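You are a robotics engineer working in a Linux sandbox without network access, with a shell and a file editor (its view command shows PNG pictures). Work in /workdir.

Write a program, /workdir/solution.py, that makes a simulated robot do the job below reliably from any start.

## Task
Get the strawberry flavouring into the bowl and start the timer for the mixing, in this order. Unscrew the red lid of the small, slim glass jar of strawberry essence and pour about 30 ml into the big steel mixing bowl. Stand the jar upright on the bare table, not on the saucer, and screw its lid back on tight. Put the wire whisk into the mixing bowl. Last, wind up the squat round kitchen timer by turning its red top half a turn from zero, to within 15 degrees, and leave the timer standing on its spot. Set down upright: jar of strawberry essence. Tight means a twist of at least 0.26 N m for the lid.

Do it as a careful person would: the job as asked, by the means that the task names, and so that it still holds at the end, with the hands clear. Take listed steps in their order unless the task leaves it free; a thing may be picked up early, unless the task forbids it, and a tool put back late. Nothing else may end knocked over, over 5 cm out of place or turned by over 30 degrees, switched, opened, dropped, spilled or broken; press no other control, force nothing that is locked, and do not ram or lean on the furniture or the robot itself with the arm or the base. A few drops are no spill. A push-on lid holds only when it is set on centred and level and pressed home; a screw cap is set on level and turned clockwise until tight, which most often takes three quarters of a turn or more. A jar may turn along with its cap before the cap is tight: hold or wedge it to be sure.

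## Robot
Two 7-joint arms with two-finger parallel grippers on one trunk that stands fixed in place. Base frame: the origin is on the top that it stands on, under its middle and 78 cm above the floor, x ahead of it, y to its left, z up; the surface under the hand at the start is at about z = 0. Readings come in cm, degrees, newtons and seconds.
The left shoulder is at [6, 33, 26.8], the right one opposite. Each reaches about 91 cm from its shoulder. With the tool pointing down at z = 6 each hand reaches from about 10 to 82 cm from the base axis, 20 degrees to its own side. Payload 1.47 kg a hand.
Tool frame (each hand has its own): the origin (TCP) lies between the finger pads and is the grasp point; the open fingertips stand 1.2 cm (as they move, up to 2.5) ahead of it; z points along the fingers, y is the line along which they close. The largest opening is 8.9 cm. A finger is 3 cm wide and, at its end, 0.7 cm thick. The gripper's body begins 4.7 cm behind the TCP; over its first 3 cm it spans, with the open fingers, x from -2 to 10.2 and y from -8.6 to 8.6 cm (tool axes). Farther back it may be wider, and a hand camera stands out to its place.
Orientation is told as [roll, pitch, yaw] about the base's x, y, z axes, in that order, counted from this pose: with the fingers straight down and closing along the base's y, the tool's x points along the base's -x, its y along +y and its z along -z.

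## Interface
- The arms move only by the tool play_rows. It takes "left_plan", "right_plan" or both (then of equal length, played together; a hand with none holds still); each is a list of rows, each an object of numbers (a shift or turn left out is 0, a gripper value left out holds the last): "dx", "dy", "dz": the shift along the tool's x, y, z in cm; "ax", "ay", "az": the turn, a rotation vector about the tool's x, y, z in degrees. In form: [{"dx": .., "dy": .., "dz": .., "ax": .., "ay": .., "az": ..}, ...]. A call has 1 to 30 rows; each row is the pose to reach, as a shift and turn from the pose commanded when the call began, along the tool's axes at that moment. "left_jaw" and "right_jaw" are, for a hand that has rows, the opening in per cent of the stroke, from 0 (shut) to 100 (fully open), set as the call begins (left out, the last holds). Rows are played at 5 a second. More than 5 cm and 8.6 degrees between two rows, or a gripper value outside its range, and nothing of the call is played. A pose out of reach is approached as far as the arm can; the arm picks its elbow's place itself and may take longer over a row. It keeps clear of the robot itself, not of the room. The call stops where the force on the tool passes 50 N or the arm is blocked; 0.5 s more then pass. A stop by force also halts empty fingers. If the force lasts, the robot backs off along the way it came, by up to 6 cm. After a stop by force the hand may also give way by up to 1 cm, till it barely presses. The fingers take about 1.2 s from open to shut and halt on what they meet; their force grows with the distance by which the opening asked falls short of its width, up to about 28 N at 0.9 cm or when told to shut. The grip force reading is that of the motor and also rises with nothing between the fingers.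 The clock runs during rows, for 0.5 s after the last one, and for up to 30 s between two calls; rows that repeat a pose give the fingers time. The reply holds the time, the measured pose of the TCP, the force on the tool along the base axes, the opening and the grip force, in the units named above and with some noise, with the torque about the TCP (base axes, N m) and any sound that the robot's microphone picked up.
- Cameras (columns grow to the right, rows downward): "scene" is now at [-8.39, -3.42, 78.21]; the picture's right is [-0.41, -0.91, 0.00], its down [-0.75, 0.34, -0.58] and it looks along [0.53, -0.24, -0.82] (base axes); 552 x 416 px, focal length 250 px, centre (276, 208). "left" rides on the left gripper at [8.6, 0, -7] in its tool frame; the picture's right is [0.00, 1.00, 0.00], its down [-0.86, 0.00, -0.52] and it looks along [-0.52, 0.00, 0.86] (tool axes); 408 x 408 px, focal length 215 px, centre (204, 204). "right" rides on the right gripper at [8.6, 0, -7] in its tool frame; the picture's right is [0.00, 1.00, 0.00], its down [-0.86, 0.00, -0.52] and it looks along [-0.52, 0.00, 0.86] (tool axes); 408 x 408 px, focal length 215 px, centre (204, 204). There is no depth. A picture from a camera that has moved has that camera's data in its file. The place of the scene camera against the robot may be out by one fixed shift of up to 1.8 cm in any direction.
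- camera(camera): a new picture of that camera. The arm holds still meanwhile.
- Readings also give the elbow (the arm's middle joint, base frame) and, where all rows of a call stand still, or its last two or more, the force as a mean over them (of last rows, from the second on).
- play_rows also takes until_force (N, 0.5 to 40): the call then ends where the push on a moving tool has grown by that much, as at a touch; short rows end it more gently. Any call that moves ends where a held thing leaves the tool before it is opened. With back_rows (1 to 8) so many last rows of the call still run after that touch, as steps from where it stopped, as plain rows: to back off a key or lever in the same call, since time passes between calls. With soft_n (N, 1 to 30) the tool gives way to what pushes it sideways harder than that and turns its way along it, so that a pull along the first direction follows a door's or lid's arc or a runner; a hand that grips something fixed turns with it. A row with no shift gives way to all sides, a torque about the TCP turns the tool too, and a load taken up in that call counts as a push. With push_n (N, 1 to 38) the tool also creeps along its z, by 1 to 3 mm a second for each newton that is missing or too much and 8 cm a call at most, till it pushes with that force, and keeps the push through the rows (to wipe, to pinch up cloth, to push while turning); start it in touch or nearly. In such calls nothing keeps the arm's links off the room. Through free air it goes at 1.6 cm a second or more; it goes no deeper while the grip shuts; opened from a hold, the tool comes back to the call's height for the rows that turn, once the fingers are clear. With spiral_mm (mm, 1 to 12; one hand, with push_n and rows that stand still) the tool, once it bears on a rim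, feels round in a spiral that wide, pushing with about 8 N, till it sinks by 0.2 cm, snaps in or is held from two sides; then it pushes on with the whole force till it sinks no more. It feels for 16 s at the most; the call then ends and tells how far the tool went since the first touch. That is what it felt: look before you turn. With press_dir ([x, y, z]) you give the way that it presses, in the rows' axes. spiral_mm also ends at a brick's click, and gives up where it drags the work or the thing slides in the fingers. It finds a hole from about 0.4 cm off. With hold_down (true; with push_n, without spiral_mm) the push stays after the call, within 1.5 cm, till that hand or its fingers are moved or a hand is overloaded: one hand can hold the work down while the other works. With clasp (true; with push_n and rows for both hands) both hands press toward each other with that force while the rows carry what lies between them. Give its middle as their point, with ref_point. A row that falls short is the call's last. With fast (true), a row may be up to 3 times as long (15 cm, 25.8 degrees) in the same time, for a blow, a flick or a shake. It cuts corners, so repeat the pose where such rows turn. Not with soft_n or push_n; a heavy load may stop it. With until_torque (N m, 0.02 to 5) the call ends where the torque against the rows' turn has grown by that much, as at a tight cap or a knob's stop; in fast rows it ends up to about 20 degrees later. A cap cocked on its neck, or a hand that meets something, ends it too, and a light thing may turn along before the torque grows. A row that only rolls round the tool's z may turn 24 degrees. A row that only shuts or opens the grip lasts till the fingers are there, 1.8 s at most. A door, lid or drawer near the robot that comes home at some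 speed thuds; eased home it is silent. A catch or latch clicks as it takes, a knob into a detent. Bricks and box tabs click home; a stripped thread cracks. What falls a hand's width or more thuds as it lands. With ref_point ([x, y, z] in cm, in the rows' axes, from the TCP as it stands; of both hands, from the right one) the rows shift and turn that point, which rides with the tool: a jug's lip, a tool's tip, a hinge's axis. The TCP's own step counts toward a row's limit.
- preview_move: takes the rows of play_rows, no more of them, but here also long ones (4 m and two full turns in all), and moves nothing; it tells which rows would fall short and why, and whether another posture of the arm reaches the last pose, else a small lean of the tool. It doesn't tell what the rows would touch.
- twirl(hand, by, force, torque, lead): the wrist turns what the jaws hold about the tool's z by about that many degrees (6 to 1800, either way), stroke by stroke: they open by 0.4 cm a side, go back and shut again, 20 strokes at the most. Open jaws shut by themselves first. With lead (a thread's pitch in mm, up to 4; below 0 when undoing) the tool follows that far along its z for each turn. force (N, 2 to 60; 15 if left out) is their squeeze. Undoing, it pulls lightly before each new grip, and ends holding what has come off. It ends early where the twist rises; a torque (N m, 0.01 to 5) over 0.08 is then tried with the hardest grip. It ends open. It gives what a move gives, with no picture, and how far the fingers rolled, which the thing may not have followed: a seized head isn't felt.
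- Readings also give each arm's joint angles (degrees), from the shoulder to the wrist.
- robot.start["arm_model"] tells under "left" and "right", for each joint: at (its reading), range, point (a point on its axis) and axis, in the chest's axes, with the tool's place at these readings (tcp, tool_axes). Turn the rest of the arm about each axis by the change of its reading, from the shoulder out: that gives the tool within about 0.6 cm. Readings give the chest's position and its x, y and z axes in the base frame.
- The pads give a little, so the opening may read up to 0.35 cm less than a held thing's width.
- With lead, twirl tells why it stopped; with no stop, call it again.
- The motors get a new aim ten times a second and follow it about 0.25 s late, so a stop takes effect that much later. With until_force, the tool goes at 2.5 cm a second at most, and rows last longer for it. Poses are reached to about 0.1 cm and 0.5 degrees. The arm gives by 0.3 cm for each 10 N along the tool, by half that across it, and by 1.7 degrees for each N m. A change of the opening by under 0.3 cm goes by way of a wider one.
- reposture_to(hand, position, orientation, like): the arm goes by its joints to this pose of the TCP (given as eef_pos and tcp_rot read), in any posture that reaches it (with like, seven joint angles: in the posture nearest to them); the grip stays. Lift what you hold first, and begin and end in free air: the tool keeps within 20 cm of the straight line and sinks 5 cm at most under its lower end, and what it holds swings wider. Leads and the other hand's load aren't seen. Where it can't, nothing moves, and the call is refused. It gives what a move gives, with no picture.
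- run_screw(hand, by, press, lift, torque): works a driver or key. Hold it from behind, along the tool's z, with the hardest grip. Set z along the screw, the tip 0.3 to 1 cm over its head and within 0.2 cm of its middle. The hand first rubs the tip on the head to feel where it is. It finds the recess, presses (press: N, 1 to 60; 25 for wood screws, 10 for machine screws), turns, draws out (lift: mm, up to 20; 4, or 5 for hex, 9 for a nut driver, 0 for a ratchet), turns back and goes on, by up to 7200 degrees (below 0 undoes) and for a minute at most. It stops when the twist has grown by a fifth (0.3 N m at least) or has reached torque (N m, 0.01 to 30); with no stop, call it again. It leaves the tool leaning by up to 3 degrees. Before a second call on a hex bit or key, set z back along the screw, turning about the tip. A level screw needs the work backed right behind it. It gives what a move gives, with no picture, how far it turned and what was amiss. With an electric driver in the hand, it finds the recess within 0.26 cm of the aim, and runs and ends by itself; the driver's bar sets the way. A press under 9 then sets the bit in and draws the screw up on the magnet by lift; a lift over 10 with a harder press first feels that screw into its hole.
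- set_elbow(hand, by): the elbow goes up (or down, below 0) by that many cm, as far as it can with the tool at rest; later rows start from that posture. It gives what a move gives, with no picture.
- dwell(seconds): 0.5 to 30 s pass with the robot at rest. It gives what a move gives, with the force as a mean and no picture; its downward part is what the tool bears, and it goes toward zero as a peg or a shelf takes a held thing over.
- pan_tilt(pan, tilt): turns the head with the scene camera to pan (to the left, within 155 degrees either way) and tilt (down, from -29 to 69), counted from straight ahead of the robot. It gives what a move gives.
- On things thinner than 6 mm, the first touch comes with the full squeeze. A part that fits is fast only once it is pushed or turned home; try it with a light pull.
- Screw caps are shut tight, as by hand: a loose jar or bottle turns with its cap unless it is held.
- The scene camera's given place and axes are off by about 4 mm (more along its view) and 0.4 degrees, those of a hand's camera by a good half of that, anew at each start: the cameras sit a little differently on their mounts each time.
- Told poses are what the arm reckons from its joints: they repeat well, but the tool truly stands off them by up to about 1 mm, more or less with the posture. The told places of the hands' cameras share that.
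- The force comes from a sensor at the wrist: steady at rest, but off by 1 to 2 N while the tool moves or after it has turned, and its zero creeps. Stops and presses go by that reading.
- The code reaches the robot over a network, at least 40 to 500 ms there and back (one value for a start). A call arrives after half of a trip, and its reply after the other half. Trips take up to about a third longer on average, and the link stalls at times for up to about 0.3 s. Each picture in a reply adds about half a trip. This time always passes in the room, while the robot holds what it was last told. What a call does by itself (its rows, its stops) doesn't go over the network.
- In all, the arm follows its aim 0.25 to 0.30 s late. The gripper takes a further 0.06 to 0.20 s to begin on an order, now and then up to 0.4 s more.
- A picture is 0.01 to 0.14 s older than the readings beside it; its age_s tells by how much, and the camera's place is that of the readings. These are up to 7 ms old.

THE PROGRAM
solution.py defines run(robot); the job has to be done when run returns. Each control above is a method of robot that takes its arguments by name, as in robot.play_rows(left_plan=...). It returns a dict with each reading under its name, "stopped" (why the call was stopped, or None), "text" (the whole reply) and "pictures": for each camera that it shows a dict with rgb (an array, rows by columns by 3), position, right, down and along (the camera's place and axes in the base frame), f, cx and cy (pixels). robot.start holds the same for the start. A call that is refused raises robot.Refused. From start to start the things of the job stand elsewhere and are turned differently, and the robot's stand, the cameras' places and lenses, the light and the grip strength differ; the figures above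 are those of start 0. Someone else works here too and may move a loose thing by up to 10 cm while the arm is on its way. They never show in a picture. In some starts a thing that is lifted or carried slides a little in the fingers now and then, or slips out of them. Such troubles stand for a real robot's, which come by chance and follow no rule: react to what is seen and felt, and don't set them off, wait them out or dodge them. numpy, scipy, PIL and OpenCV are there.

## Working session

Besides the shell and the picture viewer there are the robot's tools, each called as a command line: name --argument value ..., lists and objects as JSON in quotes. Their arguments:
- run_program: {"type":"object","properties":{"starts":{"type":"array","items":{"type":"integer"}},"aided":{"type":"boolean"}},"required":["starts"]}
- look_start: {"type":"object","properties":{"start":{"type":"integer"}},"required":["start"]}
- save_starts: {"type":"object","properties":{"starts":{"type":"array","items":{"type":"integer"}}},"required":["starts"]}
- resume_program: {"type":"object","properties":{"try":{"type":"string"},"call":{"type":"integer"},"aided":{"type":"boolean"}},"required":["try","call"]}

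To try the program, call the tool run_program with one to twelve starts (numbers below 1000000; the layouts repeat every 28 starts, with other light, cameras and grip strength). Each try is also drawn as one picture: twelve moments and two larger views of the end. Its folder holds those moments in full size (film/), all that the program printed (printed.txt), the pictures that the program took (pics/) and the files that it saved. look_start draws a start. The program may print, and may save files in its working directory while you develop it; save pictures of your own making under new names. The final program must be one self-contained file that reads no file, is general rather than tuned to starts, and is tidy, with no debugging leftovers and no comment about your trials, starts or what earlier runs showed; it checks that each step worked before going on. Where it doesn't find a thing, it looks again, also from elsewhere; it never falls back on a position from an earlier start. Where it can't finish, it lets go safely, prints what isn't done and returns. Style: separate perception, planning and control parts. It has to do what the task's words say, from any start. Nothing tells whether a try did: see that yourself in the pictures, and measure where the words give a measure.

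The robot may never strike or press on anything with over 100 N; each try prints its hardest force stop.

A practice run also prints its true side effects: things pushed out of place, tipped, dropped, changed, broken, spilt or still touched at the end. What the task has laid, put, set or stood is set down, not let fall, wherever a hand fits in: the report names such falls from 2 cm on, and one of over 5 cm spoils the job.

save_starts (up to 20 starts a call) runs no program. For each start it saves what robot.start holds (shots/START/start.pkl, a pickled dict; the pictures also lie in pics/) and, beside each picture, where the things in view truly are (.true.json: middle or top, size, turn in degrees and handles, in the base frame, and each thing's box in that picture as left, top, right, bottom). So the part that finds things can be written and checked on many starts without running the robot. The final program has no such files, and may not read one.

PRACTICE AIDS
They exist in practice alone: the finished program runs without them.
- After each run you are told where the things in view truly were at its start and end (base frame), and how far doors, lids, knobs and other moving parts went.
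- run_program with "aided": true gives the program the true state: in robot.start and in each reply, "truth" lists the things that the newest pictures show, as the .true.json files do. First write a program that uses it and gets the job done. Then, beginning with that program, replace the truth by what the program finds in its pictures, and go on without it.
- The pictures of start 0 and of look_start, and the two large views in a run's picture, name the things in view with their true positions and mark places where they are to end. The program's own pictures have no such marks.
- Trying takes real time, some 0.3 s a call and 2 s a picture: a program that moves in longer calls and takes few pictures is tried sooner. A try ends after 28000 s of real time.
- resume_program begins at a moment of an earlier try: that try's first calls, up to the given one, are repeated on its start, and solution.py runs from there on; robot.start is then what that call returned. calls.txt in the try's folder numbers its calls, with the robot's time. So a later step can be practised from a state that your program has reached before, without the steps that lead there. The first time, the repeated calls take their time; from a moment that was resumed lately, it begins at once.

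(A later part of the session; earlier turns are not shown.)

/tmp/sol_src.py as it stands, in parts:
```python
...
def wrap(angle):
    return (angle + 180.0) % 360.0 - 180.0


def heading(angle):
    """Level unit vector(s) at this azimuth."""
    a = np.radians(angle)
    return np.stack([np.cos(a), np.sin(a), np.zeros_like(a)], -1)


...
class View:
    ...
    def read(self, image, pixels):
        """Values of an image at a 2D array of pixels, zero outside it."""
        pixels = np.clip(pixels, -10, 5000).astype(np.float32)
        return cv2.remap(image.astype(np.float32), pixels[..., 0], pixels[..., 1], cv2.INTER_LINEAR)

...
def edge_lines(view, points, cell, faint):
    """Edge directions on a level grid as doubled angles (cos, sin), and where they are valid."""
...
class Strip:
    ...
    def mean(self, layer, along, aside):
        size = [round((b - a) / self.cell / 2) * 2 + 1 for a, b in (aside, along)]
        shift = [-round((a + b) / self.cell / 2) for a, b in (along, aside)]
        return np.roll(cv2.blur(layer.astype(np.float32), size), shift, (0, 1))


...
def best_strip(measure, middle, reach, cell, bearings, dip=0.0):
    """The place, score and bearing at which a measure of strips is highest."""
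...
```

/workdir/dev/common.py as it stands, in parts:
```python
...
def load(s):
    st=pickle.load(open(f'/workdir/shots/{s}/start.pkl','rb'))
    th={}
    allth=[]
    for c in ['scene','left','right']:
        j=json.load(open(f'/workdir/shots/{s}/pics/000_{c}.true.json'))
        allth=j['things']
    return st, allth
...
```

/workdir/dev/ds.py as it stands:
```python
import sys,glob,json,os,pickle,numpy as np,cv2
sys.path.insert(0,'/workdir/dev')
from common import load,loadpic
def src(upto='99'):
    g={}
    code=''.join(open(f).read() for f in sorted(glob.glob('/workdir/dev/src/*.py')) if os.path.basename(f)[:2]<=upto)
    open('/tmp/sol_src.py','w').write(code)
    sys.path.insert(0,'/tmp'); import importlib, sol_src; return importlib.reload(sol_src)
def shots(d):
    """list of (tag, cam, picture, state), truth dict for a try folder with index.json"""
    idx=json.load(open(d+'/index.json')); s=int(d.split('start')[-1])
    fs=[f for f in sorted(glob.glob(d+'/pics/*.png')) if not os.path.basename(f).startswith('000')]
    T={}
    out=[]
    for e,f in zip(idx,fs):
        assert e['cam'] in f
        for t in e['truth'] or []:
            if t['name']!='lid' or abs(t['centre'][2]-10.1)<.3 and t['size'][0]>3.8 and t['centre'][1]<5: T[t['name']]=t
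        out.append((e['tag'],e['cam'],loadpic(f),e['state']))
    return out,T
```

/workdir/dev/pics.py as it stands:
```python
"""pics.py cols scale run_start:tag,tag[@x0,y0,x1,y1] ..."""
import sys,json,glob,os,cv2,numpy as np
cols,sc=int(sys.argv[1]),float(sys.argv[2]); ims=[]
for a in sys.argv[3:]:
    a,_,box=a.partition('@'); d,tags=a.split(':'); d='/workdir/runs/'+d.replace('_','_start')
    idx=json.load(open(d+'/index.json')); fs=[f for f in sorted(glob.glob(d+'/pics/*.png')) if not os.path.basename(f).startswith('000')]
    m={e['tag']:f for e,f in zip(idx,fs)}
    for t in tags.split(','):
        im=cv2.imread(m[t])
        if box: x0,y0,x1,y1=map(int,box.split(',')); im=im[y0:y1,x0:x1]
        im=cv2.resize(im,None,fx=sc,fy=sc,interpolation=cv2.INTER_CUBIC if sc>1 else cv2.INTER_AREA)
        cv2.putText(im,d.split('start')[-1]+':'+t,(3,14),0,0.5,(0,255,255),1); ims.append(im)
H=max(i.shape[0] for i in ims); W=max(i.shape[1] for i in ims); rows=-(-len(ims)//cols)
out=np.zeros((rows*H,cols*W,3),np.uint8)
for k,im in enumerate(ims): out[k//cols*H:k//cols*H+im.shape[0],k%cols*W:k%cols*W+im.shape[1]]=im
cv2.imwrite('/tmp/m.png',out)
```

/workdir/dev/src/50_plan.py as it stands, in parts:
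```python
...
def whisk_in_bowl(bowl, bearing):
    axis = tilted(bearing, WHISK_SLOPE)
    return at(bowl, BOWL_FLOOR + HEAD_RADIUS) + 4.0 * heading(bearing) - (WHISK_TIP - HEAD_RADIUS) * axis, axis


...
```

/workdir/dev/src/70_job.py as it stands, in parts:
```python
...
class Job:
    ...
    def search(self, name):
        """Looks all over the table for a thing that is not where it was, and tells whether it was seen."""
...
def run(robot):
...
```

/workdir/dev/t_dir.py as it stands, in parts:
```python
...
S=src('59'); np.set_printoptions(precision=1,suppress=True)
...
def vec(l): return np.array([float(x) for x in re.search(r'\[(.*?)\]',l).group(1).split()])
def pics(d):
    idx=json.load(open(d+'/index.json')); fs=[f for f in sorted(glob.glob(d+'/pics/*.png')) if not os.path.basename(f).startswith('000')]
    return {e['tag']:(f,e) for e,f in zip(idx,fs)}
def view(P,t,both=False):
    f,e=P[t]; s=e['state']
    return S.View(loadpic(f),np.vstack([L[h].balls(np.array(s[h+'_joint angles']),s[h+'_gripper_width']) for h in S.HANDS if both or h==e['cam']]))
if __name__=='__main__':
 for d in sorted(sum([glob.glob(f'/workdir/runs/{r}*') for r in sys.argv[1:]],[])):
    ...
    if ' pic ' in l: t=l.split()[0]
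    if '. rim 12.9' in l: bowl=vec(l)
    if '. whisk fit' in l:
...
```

run_program --starts '[0,1,2,3,4,5,7,8,9,10,12,24]' --aided true

```text
start 0: the program ran to its end; ended at 141 s after 73 calls; force stops 0; side effects: none; picture: runs/030_start0/film.png
truly, at the start (base frame, cm): jar of strawberry essence middle [30.0, -24.1, 5.6], turned -90.0 degrees; steel mixing bowl middle [54.0, -16.1, 6.3], turned -90.0 degrees; work table top [32.0, 25.0, 0.0], turned -90.0 degrees; whisk middle [55.0, 11.1, 2.7], turned 0.0 degrees; dial middle [13.1, -4.0, 4.8], turned to 0.0 degrees (shut 0.0, open 355.0); lid middle [30.0, -24.1, 10.1], turned -90.0 degrees; lid middle [70.5, 16.9, 26.8], turned -90.0 degrees; rose middle [39.8, -36.2, 4.0], turned -90.0 degrees; leafy cutting middle [39.9, -39.3, 4.3], turned -90.0 degrees; sieve middle [36.6, 24.5, 2.7], turned -146.0 degrees; saucer middle [30.0, -24.1, 1.0], turned -90.0 degrees; glass plate middle [41.2, 26.3, 1.1], turned -90.0 degrees
truly, at the end (base frame, cm): jar of strawberry essence middle [30.0, -24.1, 5.6], turned -90.0 degrees; steel mixing bowl middle [54.0, -16.1, 6.3], turned -91.0 degrees; work table top [32.0, 25.0, 0.0], turned -90.0 degrees; whisk middle [49.5, -12.6, 9.3], turned -35.0 degrees; dial middle [13.1, -4.0, 4.8], turned to 0.0 degrees (shut 0.0, open 355.0); lid middle [70.5, 16.9, 26.8], turned -90.0 degrees; sunflower oil bottle middle [70.5, 16.9, 13.7], turned -90.0 degrees; lid middle [30.0, -24.1, 10.1], turned -90.0 degrees; lid middle [71.5, 28.9, 9.5], turned -100.0 degrees; sieve middle [36.6, 24.5, 2.7], turned -146.0 degrees; rose middle [39.8, -36.2, 4.0], turned -90.0 degrees; lid middle [69.0, 36.9, 9.5], turned -85.0 degrees;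 dish of oil middle [67.0, 3.9, 2.3], turned -90.0 degrees; glass plate middle [41.2, 26.3, 1.1], turned -90.0 degrees; leafy cutting middle [39.9, -39.3, 4.3], turned -90.0 degrees; salt jar middle [71.5, 28.9, 5.0], turned -100.0 degrees
truly, parts that move: dial turns from 0 (shut) to 355 (open) degrees: 0 at the start, 0 to 0 on the way, 0 at the end
DROP 0.1
believes whisk at (array([43.24638424, -9.46698575, 14.15215704]), array([ 0.72266267, -0.42559016, -0.54463904]))

start 1: the program ran to its end; ended at 174 s after 73 calls; force stops 0; side effects: none; picture: runs/030_start1/film.png
truly, at the start (base frame, cm): jar of strawberry essence middle [30.5, -18.0, 5.6], turned -90.0 degrees; steel mixing bowl middle [54.5, -10.0, 6.3], turned -90.0 degrees; work table top [37.0, 25.0, 0.0], turned -90.0 degrees; whisk middle [55.5, 17.2, 2.7], turned 0.0 degrees; dial middle [13.2, -15.4, 4.8], turned to 0.0 degrees (shut 0.0, open 355.0); lid middle [30.5, -18.0, 10.1], turned -90.0 degrees; saucer middle [30.5, -18.0, 1.0], turned -90.0 degrees; lid middle [71.0, 23.0, 26.8], turned -90.0 degrees; rose middle [44.8, -36.2, 4.0], turned -90.0 degrees; leafy cutting middle [44.9, -39.3, 4.3], turned -90.0 degrees; small glass middle [45.0, -37.0, 2.3], turned -90.0 degrees; kitchen timer middle [13.2, -15.4, 1.7], turned -49.0 degrees; sieve middle [37.1, 30.6, 2.7], turned -146.0 degrees; glass plate middle [41.7, 32.4, 1.1], turned -90.0 degrees; sunflower oil bottle middle [71.0, 23.0, 13.7], turned -90.0 degrees
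truly, at the end (base frame, cm): jar of strawberry essence middle [30.5, -18.0, 5.6], turned -90.0 degrees; steel mixing bowl middle [54.5, -10.0, 6.3], turned -90.0 degrees; work table top [37.0, 25.0, 0.0], turned -90.0 degrees; whisk middle [49.2, -9.3, 9.9], turned 0.0 degrees; dial middle [13.2, -15.4, 4.8], turned to 0.0 degrees (shut 0.0, open 355.0); lid middle [71.0, 23.0, 26.8], turned -90.0 degrees; sunflower oil bottle middle [71.0, 23.0, 13.7], turned -90.0 degrees; lid middle [30.5, -18.0, 10.1], turned -90.0 degrees; rose middle [44.8, -36.2, 4.0], turned -90.0 degrees; dish of oil middle [67.5, 10.0, 2.3], turned -90.0 degrees; leafy cutting middle [44.9, -39.3, 4.3], turned -90.0 degrees; lid middle [72.0, 35.0, 9.5], turned -100.0 degrees; sieve middle [37.1, 30.6, 2.7], turned -146.0 degrees; small glass middle [45.0, -37.0, 2.3], turned -90.0 degrees; glass plate middle [41.7, 32.4, 1.1], turned -90.0 degrees; lid middle [69.5, 43.0, 9.5], turned -85.0 degrees
truly, parts that move: dial turns from 0 (shut) to 355 (open) degrees: 0 at the start, 0 to 0 on the way, 0 at the end
DROP 0.1
believes whisk at (array([42.32148341, -9.58424189, 14.15215704]), array([ 0.83857917,  0.01238139, -0.54463904]))

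start 2: the program ran to its end; ended at 147 s after 73 calls; force stops 0; side effects: none; picture: runs/030_start2/film.png
truly, at the start (base frame, cm): jar of strawberry essence middle [32.7, -23.0, 5.6], turned -90.0 degrees; steel mixing bowl middle [56.7, -15.0, 6.3], turned -90.0 degrees; work table top [32.0, 20.0, 0.0], turned -90.0 degrees; whisk middle [57.6, 12.2, 2.7], turned 0.0 degrees; dial middle [29.1, -8.0, 4.8], turned to 0.0 degrees (shut 0.0, open 355.0); lid middle [32.7, -23.0, 10.1], turned -90.0 degrees; kitchen timer middle [29.1, -8.0, 1.7], turned 120.0 degrees; rose middle [39.8, -41.2, 4.0], turned -90.0 degrees; saucer middle [32.7, -23.0, 1.0], turned -90.0 degrees; leafy cutting middle [39.9, -44.3, 4.3], turned -90.0 degrees
truly, at the end (base frame, cm): jar of strawberry essence middle [32.7, -23.0, 5.6], turned -90.0 degrees; steel mixing bowl middle [56.3, -16.0, 6.3], turned -88.0 degrees; work table top [32.0, 20.0, 0.0], turned -90.0 degrees; whisk middle [50.7, -16.7, 9.4], turned 15.0 degrees; dial middle [29.1, -8.0, 4.8], turned to 0.0 degrees (shut 0.0, open 355.0); lid middle [73.2, 18.0, 26.8], turned -90.0 degrees; sunflower oil bottle middle [73.2, 18.0, 13.7], turned -90.0 degrees; lid middle [32.7, -23.0, 10.1], turned -90.0 degrees; sieve middle [39.3, 25.6, 2.7], turned -146.0 degrees; lid middle [74.2, 30.0, 9.5], turned -100.0 degrees; glass plate middle [43.9, 27.4, 1.1], turned -90.0 degrees; dish of oil middle [69.7, 5.0, 2.3], turned -90.0 degrees; lid middle [71.7, 38.0, 9.5], turned -85.0 degrees; rose middle [39.8, -41.2, 4.0], turned -90.0 degrees; saucer middle [32.7, -23.0, 1.0], turned -90.0 degrees; salt jar middle [74.2, 30.0, 5.0], turned -100.0 degrees
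truly, parts that move: dial turns from 0 (shut) to 355 (open) degrees: 0 at the start, 0 to 0 on the way, 0 at the end
DROP 0.1
believes whisk at (array([ 44.65218639, -19.61143645,  14.15215704]), array([ 0.78947459,  0.28301624, -0.54463904]))

start 3: the program ran to its end; ended at 69 s after 37 calls; force stops 0; side effects: whisk was dropped, not set down; whisk was let fall 21 cm into its place; picture: runs/030_start3/film.png
truly, at the start (base frame, cm): jar of strawberry essence middle [33.3, -18.0, 5.6], turned -90.0 degrees; steel mixing bowl middle [63.1, -18.3, 6.3], turned 1.0 degrees; work table top [32.0, 25.0, 0.0], turned -90.0 degrees; whisk middle [58.3, 17.2, 2.7], turned 0.0 degrees; dial middle [18.1, -3.9, 4.8], turned to 0.0 degrees (shut 0.0, open 355.0); lid middle [33.3, -18.0, 10.1], turned -90.0 degrees; saucer middle [33.3, -18.0, 1.0], turned -90.0 degrees; rose middle [39.8, -36.2, 4.0], turned -90.0 degrees; leafy cutting middle [39.9, -39.3, 4.3], turned -90.0 degrees; lid middle [73.8, 23.0, 26.8], turned -90.0 degrees; sieve middle [40.0, 30.6, 2.7], turned -146.0 degrees; small glass middle [40.0, -37.0, 2.3], turned -90.0 degrees; kitchen timer middle [18.1, -3.9, 1.7], turned -179.0 degrees; glass plate middle [44.6, 32.4, 1.1], turned -90.0 degrees
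truly, at the end (base frame, cm): jar of strawberry essence middle [33.3, -18.0, 5.6], turned -90.0 degrees; steel mixing bowl middle [63.1, -18.3, 6.3], turned 1.0 degrees; work table top [32.0, 25.0, 0.0], turned -90.0 degrees; whisk middle [56.9, -2.8, 2.6], turned -2.0 degrees; dial middle [18.1, -3.9, 4.8], turned to 0.0 degrees (shut 0.0, open 355.0); lid middle [73.8, 23.0, 26.8], turned -90.0 degrees; lid middle [33.3, -18.0, 10.1], turned -90.0 degrees; sunflower oil bottle middle [73.8, 23.0, 13.7], turned -90.0 degrees; rose middle [39.8, -36.2, 4.0], turned -90.0 degrees; dish of oil middle [70.4, 10.1, 2.3], turned -89.0 degrees; sieve middle [40.0, 30.6, 2.7], turned -146.0 degrees; leafy cutting middle [39.9, -39.3, 4.3], turned -90.0 degrees; lid middle [74.8, 35.0, 9.5], turned -100.0 degrees; glass plate middle [44.6, 32.4, 1.1], turned -90.0 degrees; saucer middle [33.3, -18.0, 1.0], turned -90.0 degrees; small glass middle [40.0, -37.0, 2.3], turned -90.0 degrees
truly, parts that move: dial turns from 0 (shut) to 355 (open) degrees: 0 at the start, 0 to 0 on the way, 0 at the end
DROP 0.6
believes whisk at (array([ 51.02645987, -15.84001457,  14.15215704]), array([ 0.82480438, -0.15187516, -0.54463904]))

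start 4: the program ran to its end; ended at 61 s after 37 calls; force stops 0; side effects: whisk was dropped, not set down; whisk was let fall 14 cm into its place; picture: runs/030_start4/film.png
truly, at the start (base frame, cm): jar of strawberry essence middle [35.0, -26.6, 5.6], turned -90.0 degrees; steel mixing bowl middle [64.3, -19.0, 6.3], turned -4.0 degrees; work table top [37.0, 20.0, 0.0], turned -90.0 degrees; whisk middle [60.0, 8.6, 2.7], turned 0.0 degrees; dial middle [13.7, -4.1, 4.8], turned to 0.0 degrees (shut 0.0, open 355.0); lid middle [35.0, -26.6, 10.1], turned -90.0 degrees; sieve middle [41.6, 22.0, 2.7], turned -146.0 degrees; glass plate middle [46.2, 23.8, 1.1], turned -90.0 degrees; saucer middle [35.0, -26.6, 1.0], turned -90.0 degrees; kitchen timer middle [13.7, -4.1, 1.7], turned 178.0 degrees; rose middle [44.8, -41.2, 4.0], turned -90.0 degrees; leafy cutting middle [44.9, -44.3, 4.3], turned -90.0 degrees; sunflower oil bottle middle [75.5, 14.4, 13.7], turned -90.0 degrees
truly, at the end (base frame, cm): jar of strawberry essence middle [35.0, -26.6, 5.6], turned -90.0 degrees; steel mixing bowl middle [64.3, -19.0, 6.3], turned -4.0 degrees; work table top [37.0, 20.0, 0.0], turned -90.0 degrees; whisk middle [58.1, -18.5, 8.7], turned -13.0 degrees; dial middle [13.7, -4.1, 4.8], turned to 0.0 degrees (shut 0.0, open 355.0); lid middle [35.0, -26.6, 10.1], turned -90.0 degrees; sunflower oil bottle middle [75.5, 14.4, 13.7], turned -90.0 degrees; sieve middle [41.6, 22.0, 2.7], turned -146.0 degrees; glass plate middle [46.2, 23.8, 1.1], turned -90.0 degrees; lid middle [76.5, 26.4, 9.5], turned -100.0 degrees; rose middle [44.8, -41.2, 4.0], turned -90.0 degrees; lid middle [74.0, 34.4, 9.5], turned -85.0 degrees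; leafy cutting middle [44.9, -44.3, 4.3], turned -90.0 degrees; saucer middle [35.0, -26.6, 1.0], turned -90.0 degrees; salt jar middle [76.5, 26.4, 5.0], turned -100.0 degrees; dish of oil middle [72.0, 1.4, 2.3], turned -90.0 degrees
truly, parts that move: dial turns from 0 (shut) to 355 (open) degrees: 0 at the start, 0 to 0 on the way, 0 at the end
DROP 0.9
believes whisk at (array([ 51.88134696, -16.75995289,  14.15215704]), array([ 0.82111586, -0.17069582, -0.54463904]))

start 5: the program ran to its end; ended at 81 s after 37 calls; force stops 0; side effects: whisk was dropped, not set down; whisk was let fall 13 cm into its place; picture: runs/030_start5/film.png
truly, at the start (base frame, cm): jar of strawberry essence middle [35.0, -24.3, 5.6], turned -90.0 degrees; steel mixing bowl middle [59.0, -16.3, 6.3], turned -90.0 degrees; work table top [37.0, 25.0, 0.0], turned -90.0 degrees; whisk middle [60.0, 11.0, 2.7], turned 0.0 degrees; dial middle [41.0, -8.6, 4.8], turned to 0.0 degrees (shut 0.0, open 355.0); lid middle [35.0, -24.3, 10.1], turned -90.0 degrees; lid middle [75.5, 16.7, 26.8], turned -90.0 degrees; sieve middle [41.6, 24.3, 2.7], turned -146.0 degrees; rose middle [44.8, -36.2, 4.0], turned -90.0 degrees; kitchen timer middle [41.0, -8.6, 1.7], turned -172.0 degrees; saucer middle [35.0, -24.3, 1.0], turned -90.0 degrees; glass plate middle [46.2, 26.1, 1.1], turned -90.0 degrees; leafy cutting middle [44.9, -39.3, 4.3], turned -90.0 degrees
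truly, at the end (base frame, cm): jar of strawberry essence middle [35.0, -24.3, 5.6], turned -90.0 degrees; steel mixing bowl middle [59.1, -16.2, 6.3], turned -90.0 degrees; work table top [37.0, 25.0, 0.0], turned -90.0 degrees; whisk middle [54.7, -19.4, 9.6], turned 36.0 degrees; dial middle [41.0, -8.6, 4.8], turned to 0.0 degrees (shut 0.0, open 355.0); lid middle [35.0, -24.3, 10.1], turned -90.0 degrees; sunflower oil bottle middle [75.5, 16.7, 13.7], turned -90.0 degrees; rose middle [44.8, -36.2, 4.0], turned -90.0 degrees; sieve middle [41.6, 24.3, 2.7], turned -146.0 degrees; kitchen timer middle [41.0, -8.6, 1.7], turned -172.0 degrees; leafy cutting middle [44.9, -39.3, 4.3], turned -90.0 degrees; glass plate middle [46.2, 26.1, 1.1], turned -90.0 degrees; lid middle [76.5, 28.7, 9.5], turned -100.0 degrees; small glass middle [45.0, -37.0, 2.3], turned -90.0 degrees; saucer middle [35.0, -24.3, 1.0], turned -90.0 degrees; lid middle [74.0, 36.7, 9.5], turned -85.0 degrees
truly, parts that move: dial turns from 0 (shut) to 355 (open) degrees: 0 at the start, 0 to 0 on the way, 0 at the end
DROP 0.9
believes whisk at (array([ 50.05542271, -24.88362166,  14.15215704]), array([ 0.62125252,  0.56339473, -0.54463904]))

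start 7: the program ran to its end; ended at 66 s after 37 calls; force stops 0; side effects: whisk was dropped, not set down; whisk was let fall 22 cm into its place; picture: runs/030_start7/film.png
truly, at the start (base frame, cm): jar of strawberry essence middle [30.0, -27.0, 5.6], turned -90.0 degrees; steel mixing bowl middle [65.5, -25.3, 6.3], turned -91.0 degrees; work table top [32.0, 20.0, 0.0], turned -90.0 degrees; whisk middle [55.0, 8.2, 2.7], turned 0.0 degrees; dial middle [9.6, -7.4, 4.8], turned to 0.0 degrees (shut 0.0, open 355.0); lid middle [70.5, 14.0, 26.8], turned -90.0 degrees; lid middle [30.0, -27.0, 10.1], turned -90.0 degrees; sunflower oil bottle middle [70.5, 14.0, 13.7], turned -90.0 degrees; dish of oil middle [67.0, 1.0, 2.3], turned -90.0 degrees; rose middle [39.8, -41.2, 4.0], turned -90.0 degrees; sieve middle [36.6, 21.5, 2.7], turned -146.0 degrees; saucer middle [30.0, -27.0, 1.0], turned -90.0 degrees; leafy cutting middle [39.9, -44.3, 4.3], turned -90.0 degrees; glass plate middle [41.2, 23.3, 1.1], turned -90.0 degrees
truly, at the end (base frame, cm): jar of strawberry essence middle [30.0, -27.0, 5.6], turned -90.0 degrees; steel mixing bowl middle [65.5, -25.3, 6.3], turned -92.0 degrees; work table top [32.0, 20.0, 0.0], turned -90.0 degrees; whisk middle [56.9, -8.9, 1.4], turned 11.0 degrees; dial middle [9.6, -7.4, 4.8], turned to 0.0 degrees (shut 0.0, open 355.0); sunflower oil bottle middle [70.5, 14.0, 13.7], turned -90.0 degrees; lid middle [71.5, 26.0, 9.5], turned -100.0 degrees; lid middle [30.0, -27.0, 10.1], turned -90.0 degrees; lid middle [69.0, 34.0, 9.5], turned -85.0 degrees; sieve middle [36.6, 21.5, 2.7], turned -146.0 degrees; glass plate middle [41.2, 23.3, 1.1], turned -90.0 degrees; salt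 jar middle [71.5, 26.0, 5.0], turned -100.0 degrees; dish of oil middle [67.0, 1.0, 2.3], turned -90.0 degrees; rose middle [39.8, -41.2, 4.0], turned -90.0 degrees; baking powder jar middle [69.0, 34.0, 5.0], turned -85.0 degrees; leafy cutting middle [39.9, -44.3, 4.3], turned -90.0 degrees
truly, parts that move: dial turns from 0 (shut) to 355 (open) degrees: 0 at the start, 0 to 0 on the way, 0 at the end
DROP 0.6
believes whisk at (array([ 52.9139087 , -27.22710959,  14.15215704]), array([ 0.83236802,  0.10262456, -0.54463904]))

start 8: the program ran to its end; ended at 62 s after 37 calls; force stops 0; side effects: whisk was dropped, not set down; whisk was let fall 14 cm into its place; picture: runs/030_start8/film.png
truly, at the start (base frame, cm): jar of strawberry essence middle [28.5, -23.0, 5.6], turned -90.0 degrees; steel mixing bowl middle [57.2, -18.1, 6.3], turned 88.0 degrees; work table top [27.0, 20.0, 0.0], turned -90.0 degrees; whisk middle [53.4, 12.2, 2.7], turned 0.0 degrees; dial middle [27.4, 1.6, 4.8], turned to 0.0 degrees (shut 0.0, open 355.0); lid middle [28.5, -23.0, 10.1], turned -90.0 degrees; rose middle [34.8, -41.2, 4.0], turned -90.0 degrees; leafy cutting middle [34.9, -44.3, 4.3], turned -90.0 degrees; kitchen timer middle [27.4, 1.6, 1.7], turned -115.0 degrees; small glass middle [35.0, -42.0, 2.3], turned -90.0 degrees; saucer middle [28.5, -23.0, 1.0], turned -90.0 degrees; lid middle [69.0, 18.0, 26.8], turned -90.0 degrees
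truly, at the end (base frame, cm): jar of strawberry essence middle [28.5, -23.0, 5.6], turned -90.0 degrees; steel mixing bowl middle [57.2, -18.1, 6.3], turned 87.0 degrees; work table top [27.0, 20.0, 0.0], turned -90.0 degrees; whisk middle [51.0, -17.5, 8.8], turned -18.0 degrees; dial middle [27.4, 1.6, 4.8], turned to 0.0 degrees (shut 0.0, open 355.0); lid middle [69.0, 18.0, 26.8], turned -90.0 degrees; sunflower oil bottle middle [69.0, 18.0, 13.7], turned -90.0 degrees; lid middle [70.0, 30.0, 9.5], turned -100.0 degrees; lid middle [28.5, -23.0, 10.1], turned -90.0 degrees; dish of oil middle [65.5, 5.0, 2.3], turned -90.0 degrees; lid middle [67.5, 38.0, 9.5], turned -85.0 degrees; sieve middle [35.1, 25.6, 2.7], turned -146.0 degrees; salt jar middle [70.0, 30.0, 5.0], turned -100.0 degrees; glass plate middle [39.7, 27.4, 1.1], turned -90.0 degrees; baking powder jar middle [67.5, 38.0, 5.0], turned -85.0 degrees; rose middle [34.8, -41.2, 4.0], turned -90.0 degrees
truly, parts that move: dial turns from 0 (shut) to 355 (open) degrees: 0 at the start, 0 to 0 on the way, 0 at the end
DROP 0.9
believes whisk at (array([ 44.98115167, -16.50167637,  14.15215704]), array([ 0.82784917, -0.13429101, -0.54463904]))

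start 9: the program ran to its end; ended at 158 s after 73 calls; force stops 0; side effects: none; picture: runs/030_start9/film.png
truly, at the start (base frame, cm): jar of strawberry essence middle [27.6, -23.0, 5.6], turned -90.0 degrees; steel mixing bowl middle [53.5, -18.5, 6.3], turned -176.0 degrees; whisk middle [52.6, 12.2, 2.7], turned 0.0 degrees; dial middle [10.1, -17.2, 4.8], turned to 0.0 degrees (shut 0.0, open 355.0); lid middle [68.1, 18.0, 26.8], turned -90.0 degrees; lid middle [27.6, -23.0, 10.1], turned -90.0 degrees; sunflower oil bottle middle [68.1, 18.0, 13.7], turned -90.0 degrees; rose middle [34.8, -41.2, 4.0], turned -90.0 degrees; dish of oil middle [64.6, 5.0, 2.3], turned -90.0 degrees; leafy cutting middle [34.9, -44.3, 4.3], turned -90.0 degrees; saucer middle [27.6, -23.0, 1.0], turned -90.0 degrees; lid middle [69.1, 30.0, 9.5], turned -100.0 degrees; sieve middle [34.3, 25.6, 2.7], turned -146.0 degrees; glass plate middle [38.9, 27.4, 1.1], turned -90.0 degrees; small glass middle [35.0, -42.0, 2.3], turned -90.0 degrees
truly, at the end (base frame, cm): jar of strawberry essence middle [27.6, -23.0, 5.6], turned -90.0 degrees; steel mixing bowl middle [53.5, -18.5, 6.3], turned -176.0 degrees; work table top [27.0, 20.0, 0.0], turned -90.0 degrees; whisk middle [48.9, -15.9, 9.8], turned -33.0 degrees; dial middle [10.1, -17.2, 4.8], turned to 0.0 degrees (shut 0.0, open 355.0); lid middle [68.1, 18.0, 26.8], turned -90.0 degrees; sunflower oil bottle middle [68.1, 18.0, 13.7], turned -90.0 degrees; lid middle [69.1, 30.0, 9.5], turned -100.0 degrees; lid middle [27.6, -23.0, 10.1], turned -90.0 degrees; dish of oil middle [64.6, 5.0, 2.3], turned -90.0 degrees; lid middle [66.6, 38.0, 9.5], turned -85.0 degrees; sieve middle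 [34.3, 25.6, 2.7], turned -146.0 degrees; salt jar middle [69.1, 30.0, 5.0], turned -100.0 degrees; glass plate middle [38.9, 27.4, 1.1], turned -90.0 degrees; baking powder jar middle [66.6, 38.0, 5.0], turned -85.0 degrees; rose middle [34.8, -41.2, 4.0], turned -90.0 degrees
truly, parts that move: dial turns from 0 (shut) to 355 (open) degrees: 0 at the start, 0 to 0 on the way, 0 at the end
DROP 0.1
believes whisk at (array([ 41.52838169, -11.41085193,  14.15215704]), array([ 0.70371193, -0.45624318, -0.54463904]))

start 10: the program ran to its end; ended at 139 s after 73 calls; force stops 0; side effects: none; picture: runs/030_start10/film.png
truly, at the start (base frame, cm): jar of strawberry essence middle [35.0, -22.5, 5.6], turned -90.0 degrees; steel mixing bowl middle [59.0, -14.5, 6.3], turned -90.0 degrees; work table top [37.0, 25.0, 0.0], turned -90.0 degrees; whisk middle [60.0, 12.7, 2.7], turned 0.0 degrees; dial middle [35.6, -2.8, 4.8], turned to 0.0 degrees (shut 0.0, open 355.0); lid middle [35.0, -22.5, 10.1], turned -90.0 degrees; lid middle [75.5, 18.5, 26.8], turned -90.0 degrees; kitchen timer middle [35.6, -2.8, 1.7], turned 11.0 degrees; rose middle [44.8, -36.2, 4.0], turned -90.0 degrees; saucer middle [35.0, -22.5, 1.0], turned -90.0 degrees; leafy cutting middle [44.9, -39.3, 4.3], turned -90.0 degrees
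truly, at the end (base frame, cm): jar of strawberry essence middle [35.0, -22.5, 5.6], turned -90.0 degrees; steel mixing bowl middle [59.0, -14.5, 6.3], turned -90.0 degrees; work table top [37.0, 25.0, 0.0], turned -90.0 degrees; whisk middle [53.3, -15.4, 9.4], turned 14.0 degrees; dial middle [35.6, -2.8, 4.8], turned to 0.0 degrees (shut 0.0, open 355.0); lid middle [75.5, 18.5, 26.8], turned -90.0 degrees; lid middle [35.0, -22.5, 10.1], turned -90.0 degrees; sunflower oil bottle middle [75.5, 18.5, 13.7], turned -90.0 degrees; rose middle [44.8, -36.2, 4.0], turned -90.0 degrees; sieve middle [41.6, 26.0, 2.7], turned -146.0 degrees; leafy cutting middle [44.9, -39.3, 4.3], turned -90.0 degrees; glass plate middle [46.2, 27.8, 1.1], turned -90.0 degrees; lid middle [76.5, 30.5, 9.5], turned -100.0 degrees; small glass middle [45.0, -37.0, 2.3], turned -90.0 degrees; saucer middle [35.0, -22.5, 1.0], turned -90.0 degrees; dish of oil middle [72.0, 5.5, 2.3], turned -90.0 degrees
truly, parts that move: dial turns from 0 (shut) to 355 (open) degrees: 0 at the start, 0 to 0 on the way, 0 at the end
DROP 0.1
believes whisk at (array([ 47.40987551, -18.29148946,  14.15215704]), array([ 0.79231796,  0.27495559, -0.54463904]))

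start 12: the program ran to its end; ended at 71 s after 37 calls; force stops 0; side effects: whisk was dropped, not set down; whisk was let fall 13 cm into its place; picture: runs/030_start12/film.png
truly, at the start (base frame, cm): jar of strawberry essence middle [30.0, -27.4, 5.6], turned -90.0 degrees; steel mixing bowl middle [54.1, -21.6, 6.3], turned -87.0 degrees; work table top [32.0, 20.0, 0.0], turned -90.0 degrees; whisk middle [55.0, 7.8, 2.7], turned 0.0 degrees; dial middle [24.3, -9.4, 4.8], turned to 0.0 degrees (shut 0.0, open 355.0); lid middle [30.0, -27.4, 10.1], turned -90.0 degrees; lid middle [70.5, 13.6, 26.8], turned -90.0 degrees; rose middle [39.8, -41.2, 4.0], turned -90.0 degrees; saucer middle [30.0, -27.4, 1.0], turned -90.0 degrees; leafy cutting middle [39.9, -44.3, 4.3], turned -90.0 degrees; kitchen timer middle [24.3, -9.4, 1.7], turned 53.0 degrees; small glass middle [40.0, -42.0, 2.3], turned -90.0 degrees
truly, at the end (base frame, cm): jar of strawberry essence middle [30.0, -27.4, 5.6], turned -90.0 degrees; steel mixing bowl middle [54.3, -21.6, 6.3], turned -87.0 degrees; work table top [32.0, 20.0, 0.0], turned -90.0 degrees; whisk middle [48.9, -20.8, 9.8], turned -4.0 degrees; dial middle [24.3, -9.4, 4.8], turned to 0.0 degrees (shut 0.0, open 355.0); sunflower oil bottle middle [70.5, 13.6, 13.7], turned -90.0 degrees; lid middle [71.5, 25.6, 9.5], turned -100.0 degrees; lid middle [30.0, -27.4, 10.1], turned -90.0 degrees; lid middle [69.0, 33.6, 9.5], turned -85.0 degrees; sieve middle [36.6, 21.1, 2.7], turned -146.0 degrees; glass plate middle [41.2, 22.9, 1.1], turned -90.0 degrees; salt jar middle [71.5, 25.6, 5.0], turned -100.0 degrees; dish of oil middle [67.0, 0.6, 2.3], turned -90.0 degrees; rose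 middle [39.8, -41.2, 4.0], turned -90.0 degrees; baking powder jar middle [69.0, 33.6, 5.0], turned -85.0 degrees; leafy cutting middle [39.9, -44.3, 4.3], turned -90.0 degrees
truly, parts that move: dial turns from 0 (shut) to 355 (open) degrees: 0 at the start, 0 to 0 on the way, 0 at the end
DROP 0.9
believes whisk at (array([ 41.95045057, -24.55232716,  14.15215704]), array([ 0.81647197,  0.19168161, -0.54463904]))

start 24: the program ran to its end; ended at 133 s after 64 calls; force stops 0; side effects: whisk was dropped, not set down; whisk was let fall 14 cm into its place; picture: runs/030_start24/film.png
truly, at the start (base frame, cm): jar of strawberry essence middle [26.1, -23.0, 5.6], turned -90.0 degrees; steel mixing bowl middle [61.2, -20.6, 6.3], turned -90.0 degrees; work table top [32.0, 20.0, 0.0], turned -90.0 degrees; whisk middle [51.1, 12.2, 2.7], turned 0.0 degrees; dial middle [41.2, -12.2, 4.8], turned to 0.0 degrees (shut 0.0, open 355.0); lid middle [66.6, 18.0, 26.8], turned -90.0 degrees; sunflower oil bottle middle [66.6, 18.0, 13.7], turned -90.0 degrees; lid middle [26.1, -23.0, 10.1], turned -90.0 degrees; rose middle [39.8, -41.2, 4.0], turned -90.0 degrees; leafy cutting middle [39.9, -44.3, 4.3], turned -90.0 degrees; dish of oil middle [63.1, 5.0, 2.3], turned -90.0 degrees; lid middle [67.6, 30.0, 9.5], turned -100.0 degrees; small glass middle [40.0, -42.0, 2.3], turned -90.0 degrees; kitchen timer middle [41.2, -12.2, 1.7], turned 159.0 degrees; saucer middle [26.1, -23.0, 1.0], turned -90.0 degrees; salt jar middle [67.6, 30.0, 5.0], turned -100.0 degrees
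truly, at the end (base frame, cm): jar of strawberry essence middle [26.1, -23.0, 5.6], turned -90.0 degrees; steel mixing bowl middle [61.4, -20.6, 6.3], turned -90.0 degrees; work table top [32.0, 20.0, 0.0], turned -90.0 degrees; whisk middle [56.2, -22.0, 9.6], turned 14.0 degrees; dial middle [41.2, -12.2, 4.8], turned to 0.0 degrees (shut 0.0, open 355.0); lid middle [66.6, 18.0, 26.8], turned -90.0 degrees; sunflower oil bottle middle [66.6, 18.0, 13.7], turned -90.0 degrees; lid middle [67.6, 30.0, 9.5], turned -100.0 degrees; kitchen timer middle [41.2, -12.2, 1.7], turned 159.0 degrees; dish of oil middle [63.1, 5.0, 2.3], turned -90.0 degrees; lid middle [65.1, 38.0, 9.5], turned -85.0 degrees; lid middle [26.1, -23.0, 10.1], turned -90.0 degrees; salt jar middle [67.6, 30.0, 5.0], turned -100.0 degrees; sieve middle [32.8, 25.6, 2.7], turned -146.0 degrees; rose middle [39.8, -41.2, 4.0], turned -90.0 degrees; glass plate middle [37.4, 27.4, 1.1], turned -90.0 degrees
truly, parts that move: dial turns from 0 (shut) to 355 (open) degrees: 0 at the start, 0 to 0 on the way, 0 at the end
DROP 0.9
believes whisk at (array([ 51.43056839, -28.13817002,  14.15215704]), array([ 0.66324388,  0.51329901, -0.54463904]))
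```

```bash
cd /workdir; for d in runs/030_start* runs/029_start*; do echo -n "${d#runs/}: "; grep -B1 'in bowl' $d/log.txt | grep -v '^--' | sed 's/ pic right//; s/  . in bowl//' | tr '\n' ' '; echo; done | paste - - - ; grep -A14 DROP runs/030_start4/log.txt | cut -c1-150; rm -f /tmp/m.png; python - <<'E'
import subprocess,re
a=[]
for s in (3,7,4,5,8,12,24,0):
    L=open(f'/workdir/runs/030_start{s}/log.txt').read().split('\n')
    i=[k for k,l in enumerate(L) if 'in bowl' in l][0]
    t=[l for l in L[:i] if ' pic ' in l][-1].split()[0]; a.append(f'030_{s}:{t}')
subprocess.run(['python','dev/pics.py','4','0.9']+a)
E
```

```text
030_start0:     T lid [69.0, 36.9, 9.5] -85.0 0  0.09     T lid [71.5, 28.9, 9.5] -100.0 0  0.14 66  0.32 	030_start1:     T lid [69.5, 43.0, 9.5] -85.0 0  0.15     T lid [30.5, -18.0, 10.1] -90.0 0  0.18     T lid [69.5, 43.0, 9.5] -85.0 0  0.42 	030_start10: 30  0.10     T lid [74.0, 38.5, 9.5] -85.0 0  0.08 66  0.45 
030_start12:     T lid [69.0, 33.6, 9.5] -85.0 0  0.30 	030_start2:     T lid [71.7, 38.0, 9.5] -85.0 0  0.09     T lid [32.7, -23.0, 10.1] -90.0 0  0.08     T lid [71.7, 38.0, 9.5] -85.0 0  0.43 	030_start24:     T lid [65.1, 38.0, 9.5] -85.0 0  0.08     T lid [67.6, 30.0, 9.5] -100.0 0  0.10 
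030_start3: 30  0.24 	030_start4: 30  0.47 	030_start5: 30  0.44 
030_start7:     T lid [69.0, 34.0, 9.5] -85.0 0  0.22 	030_start8:     T lid [67.5, 38.0, 9.5] -85.0 0  0.42 	030_start9:     T lid [66.6, 38.0, 9.5] -85.0 0  0.13     T lid [27.6, -23.0, 10.1] -90.0 0  0.15     T lid [69.1, 30.0, 9.5] -100.0 0  0.32 
029_start150: 178  0.42 	029_start152: 216  0.50 	029_start158: 178  0.44 
029_start160: 182  0.36 	029_start161: 186  0.32 	029_start162: 187  0.40 
029_start163: 189  0.38 	029_start164: 	029_start165: 189  0.38 
029_start166: 185  0.41 	029_start167: 174  0.40 	029_start168: 179  0.34 
  . DROP 0.90
27 50.0 play {'right_jaw': 40.54} R [49.82,-13.0,23.97] [-0.3,25.0,169.8] w3.55 g0.0 F[-0.06,0.19,0.16] M[-0.04,0.0,0.0] q[38,-10,-8,133,-27,40,58]
28 52.0 play  R [46.92,-12.45,30.31] [-0.3,25.1,169.8] w3.55 g0.0 F[-0.1,0.1,0.4] M[0.0,0.01,0.0] q[42,-18,-8,130,-25,52,57]
29 53.5 play {'right_jaw': 100.0} R [50.97,-16.56,27.96] [-0.2,25.0,168.0] w8.88 g0.1 F[0.03,-0.03,-0.06] M[-0.02,-0.02,-0.01] q[39,-14,-13,130,-25,46
30 pic right
  . in bowl 0.47
31 55.6 repo  L [52.03,14.0,37.89] [-0.1,8.0,170.1] w8.88 g0.0 F[0.3,-0.3,-0.8] M[0.03,0.05,0.02] q[24,-2,-1,96,-2,78,14]
    T lid [76.5, 26.4, 9.5] -100.0 0
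32 56.6 play {'left_jaw': 100.0} L [51.94,14.05,38.07] [-0.1,8.2,170.2] w8.88 g0.0 F[0.1,-0.4,-0.5] M[0.04,0.01,0.01] q[25,-2,-1,97,-2,78,14]
    T lid [35.0, -26.6, 10.1] -90.0 0
    T lid [76.5, 26.4, 9.5] -100.0 0
33 57.7 play  R [50.94,-16.53,34.02] [-0.3,25.0,168.0] w8.88 g0.0 F[-0.1,0.0,-0.3] M[-0.01,-0.03,-0.01] q[39,-16,-11,122,-23,56,49]
    T lid [35.0, -26.6, 10.1] -90.0 0
    T lid [76.5, 26.4, 9.5] -100.0 0
    T lid [74.0, 34.4, 9.5] -85.0 0
```

View /tmp/m.png

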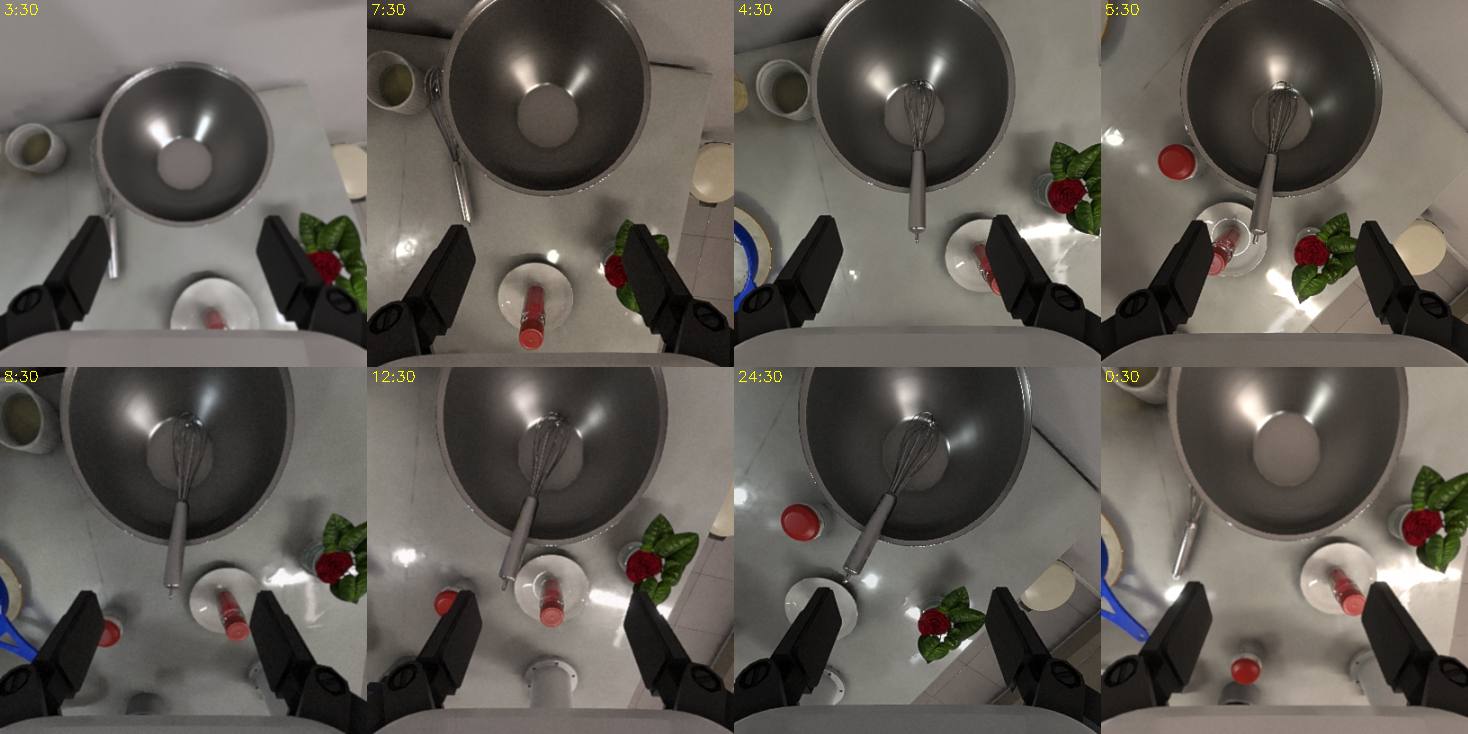

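```bash
cd /workdir/dev; export OMP_NUM_THREADS=1; cat > t_lean.py <<'E'
from t_dir import *
import pickle
def data():
    if os.path.exists('/tmp/lean.pkl'): return pickle.load(open('/tmp/lean.pkl','rb'))
    D=[]
    for d in sorted(sum([glob.glob(f'/workdir/runs/{r}_*') for r in ('026','028','029','030')],[])):
        if not os.path.exists(d+'/log.txt'): continue
        P=pics(d); drop=None; n=0; after=False
        for l in open(d+'/log.txt'):
            if ' pic ' in l: t=l.split()[0]
            if '. rim 12.9' in l: bowl=vec(l)
            if '. whisk plan ' in l: b=float(l.split()[-1]); n+=1
            if '. DROP' in l: drop=float(l.split()[-1])
            if '. in bowl' in l:
                pos=not(drop is not None and drop<0.8 and n==1)
                D.append((d[-12:]+':'+t,pos,d,t,bowl,b,P[t][1]['truth']))
            if re.search(r'\. puddle \d',l) and int(d[-1])%3==0: D.append((d[-12:]+':'+t,False,d,t,bowl,None,None))
    pickle.dump(D,open('/tmp/lean.pkl','wb')); return D
def likeness(view,strip):
    half=5.6
    lines=-S.edge_lines(view,strip.points,strip.cell,0.15)[0]
    handle=np.minimum(*[strip.mean(lines,(-2,half),side) for side in ((-1.4,-0.6),(0.6,1.4))])
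    flanks=sum(strip.mean(np.clip(lines,0,1),(0,half+4),side) for side in ((-3.6,-2.4),(2.4,3.6)))/2
    wires=np.min([strip.mean(lines,(half+a,half+a+4),(-w,w)) for a,w in ((1,1.0),(5,1.6),(9,2.2))],axis=0)
    return np.sqrt(np.clip([handle-flanks,wires-flanks],0,1).prod(axis=0))
def wib(bowl,b): return S.whisk_in_bowl(bowl,b)
if __name__=='__main__':
  res={True:[],False:[]}
  for n,pos,d,t,bowl,b,truth in data()[int(sys.argv[1])::2]:
    v=view(pics(d),t); m=partial(likeness,v)
    f=max([S.best_strip(m,wib(bowl,x)[0],2.5,0.2,[x],33) for x in range(0,360,6)],key=lambda r:r[1])
    e=''
    if truth and pos:
        w=[x for x in truth if x['name']=='whisk']
        if w: c=np.array(w[0]['centre']); e='lat %.1f b %.0f along %.1f z %.1f'%((f[0]-c)@S.heading(f[2]+90),S.wrap(f[2]-w[0]['yaw']),(f[0]-c)@S.heading(f[2]),c[2])
    res[pos].append((round(f[1],2),n[2:].replace('start',''),None if b is None else round(S.wrap(f[2]-b)),e))
  print('POS',sorted(res[True])[:6],[r for r in res[True] if r[3]],'\nmax db',max(abs(r[2]) for r in res[True]),'median',np.median([r[0] for r in res[True]]),'\nNEG',sorted(res[False],key=lambda r:-r[0])[:8])
E
time python -c "
from t_lean import *; print(len(data()))"; python t_lean.py 0 > /tmp/a.txt & sleep 2; python t_lean.py 1 > /tmp/b.txt; wait; cat /tmp/a.txt /tmp/b.txt
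```

```text
70
POS [(0.25, '9_161:186', 1, ''), (0.27, '8_155:204', -1, ''), (0.28, '8_153:186', 2, ''), (0.28, '9_152:216', -1, ''), (0.29, '6_122:182', -1, ''), (0.29, '8_151:183', 0, '')] [(0.35, '030_1:66', -1, 'lat 0.1 b 0 along -8.6 z 9.9'), (0.39, '30_12:30', -19, 'lat -0.8 b -2 along -9.2 z 9.8'), (0.39, '30_24:30', -32, 'lat -0.0 b -8 along -9.1 z 9.6'), (0.34, '030_5:30', -6, 'lat 0.6 b 0 along -8.9 z 9.6'), (0.36, '030_8:30', -9, 'lat -0.2 b 0 along -8.4 z 8.8')] 
max db 32 median 0.335 
NEG [(0.15, '6_129:95', None, ''), (0.14, '30_10:32', -61, ''), (0.11, '030_9:32', -70, ''), (0.08, '8_146:95', None, ''), (0.04, '9_160:93', None, ''), (0.02, '6_130:92', None, ''), (0.02, '030_0:32', -43, ''), (0.02, '030_2:32', -68, '')]
POS [(0.26, '6_125:201', 8, ''), (0.26, '9_150:178', 4, ''), (0.27, '6_126:187', 0, ''), (0.27, '6_140:187', 0, ''), (0.28, '9_158:178', 1, ''), (0.29, '30_10:66', -1, 'lat -0.7 b 4 along -8.8 z 9.4')] [(0.39, '030_0:66', 0, 'lat -0.9 b 5 along -9.0 z 9.3'), (0.29, '30_10:66', -1, 'lat -0.7 b 4 along -8.8 z 9.4'), (0.31, '030_2:66', -2, 'lat -0.9 b 3 along -9.0 z 9.4'), (0.36, '30_24:32', -26, 'lat 0.8 b -2 along -9.5 z 9.6'), (0.37, '030_4:30', -6, 'lat -0.3 b -5 along -8.4 z 8.7'), (0.39, '030_9:66', 3, 'lat 0.4 b 3 along -9.7 z 9.8')] 
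max db 26 median 0.31 
NEG [(0.05, '9_166:98', None, ''), (0.03, '6_133:95', None, ''), (0.03, '030_1:32', -49, ''), (0.02, '8_153:97', None, ''), (0.01, '30_10:30', -163, ''), (0.0, '6_123:146', None, ''), (0.0, '8_156:98', None, ''), (0.0, '030_0:30', 5, '')]
real	0m0.543s
user	0m0.366s
sys	0m0.099s
```

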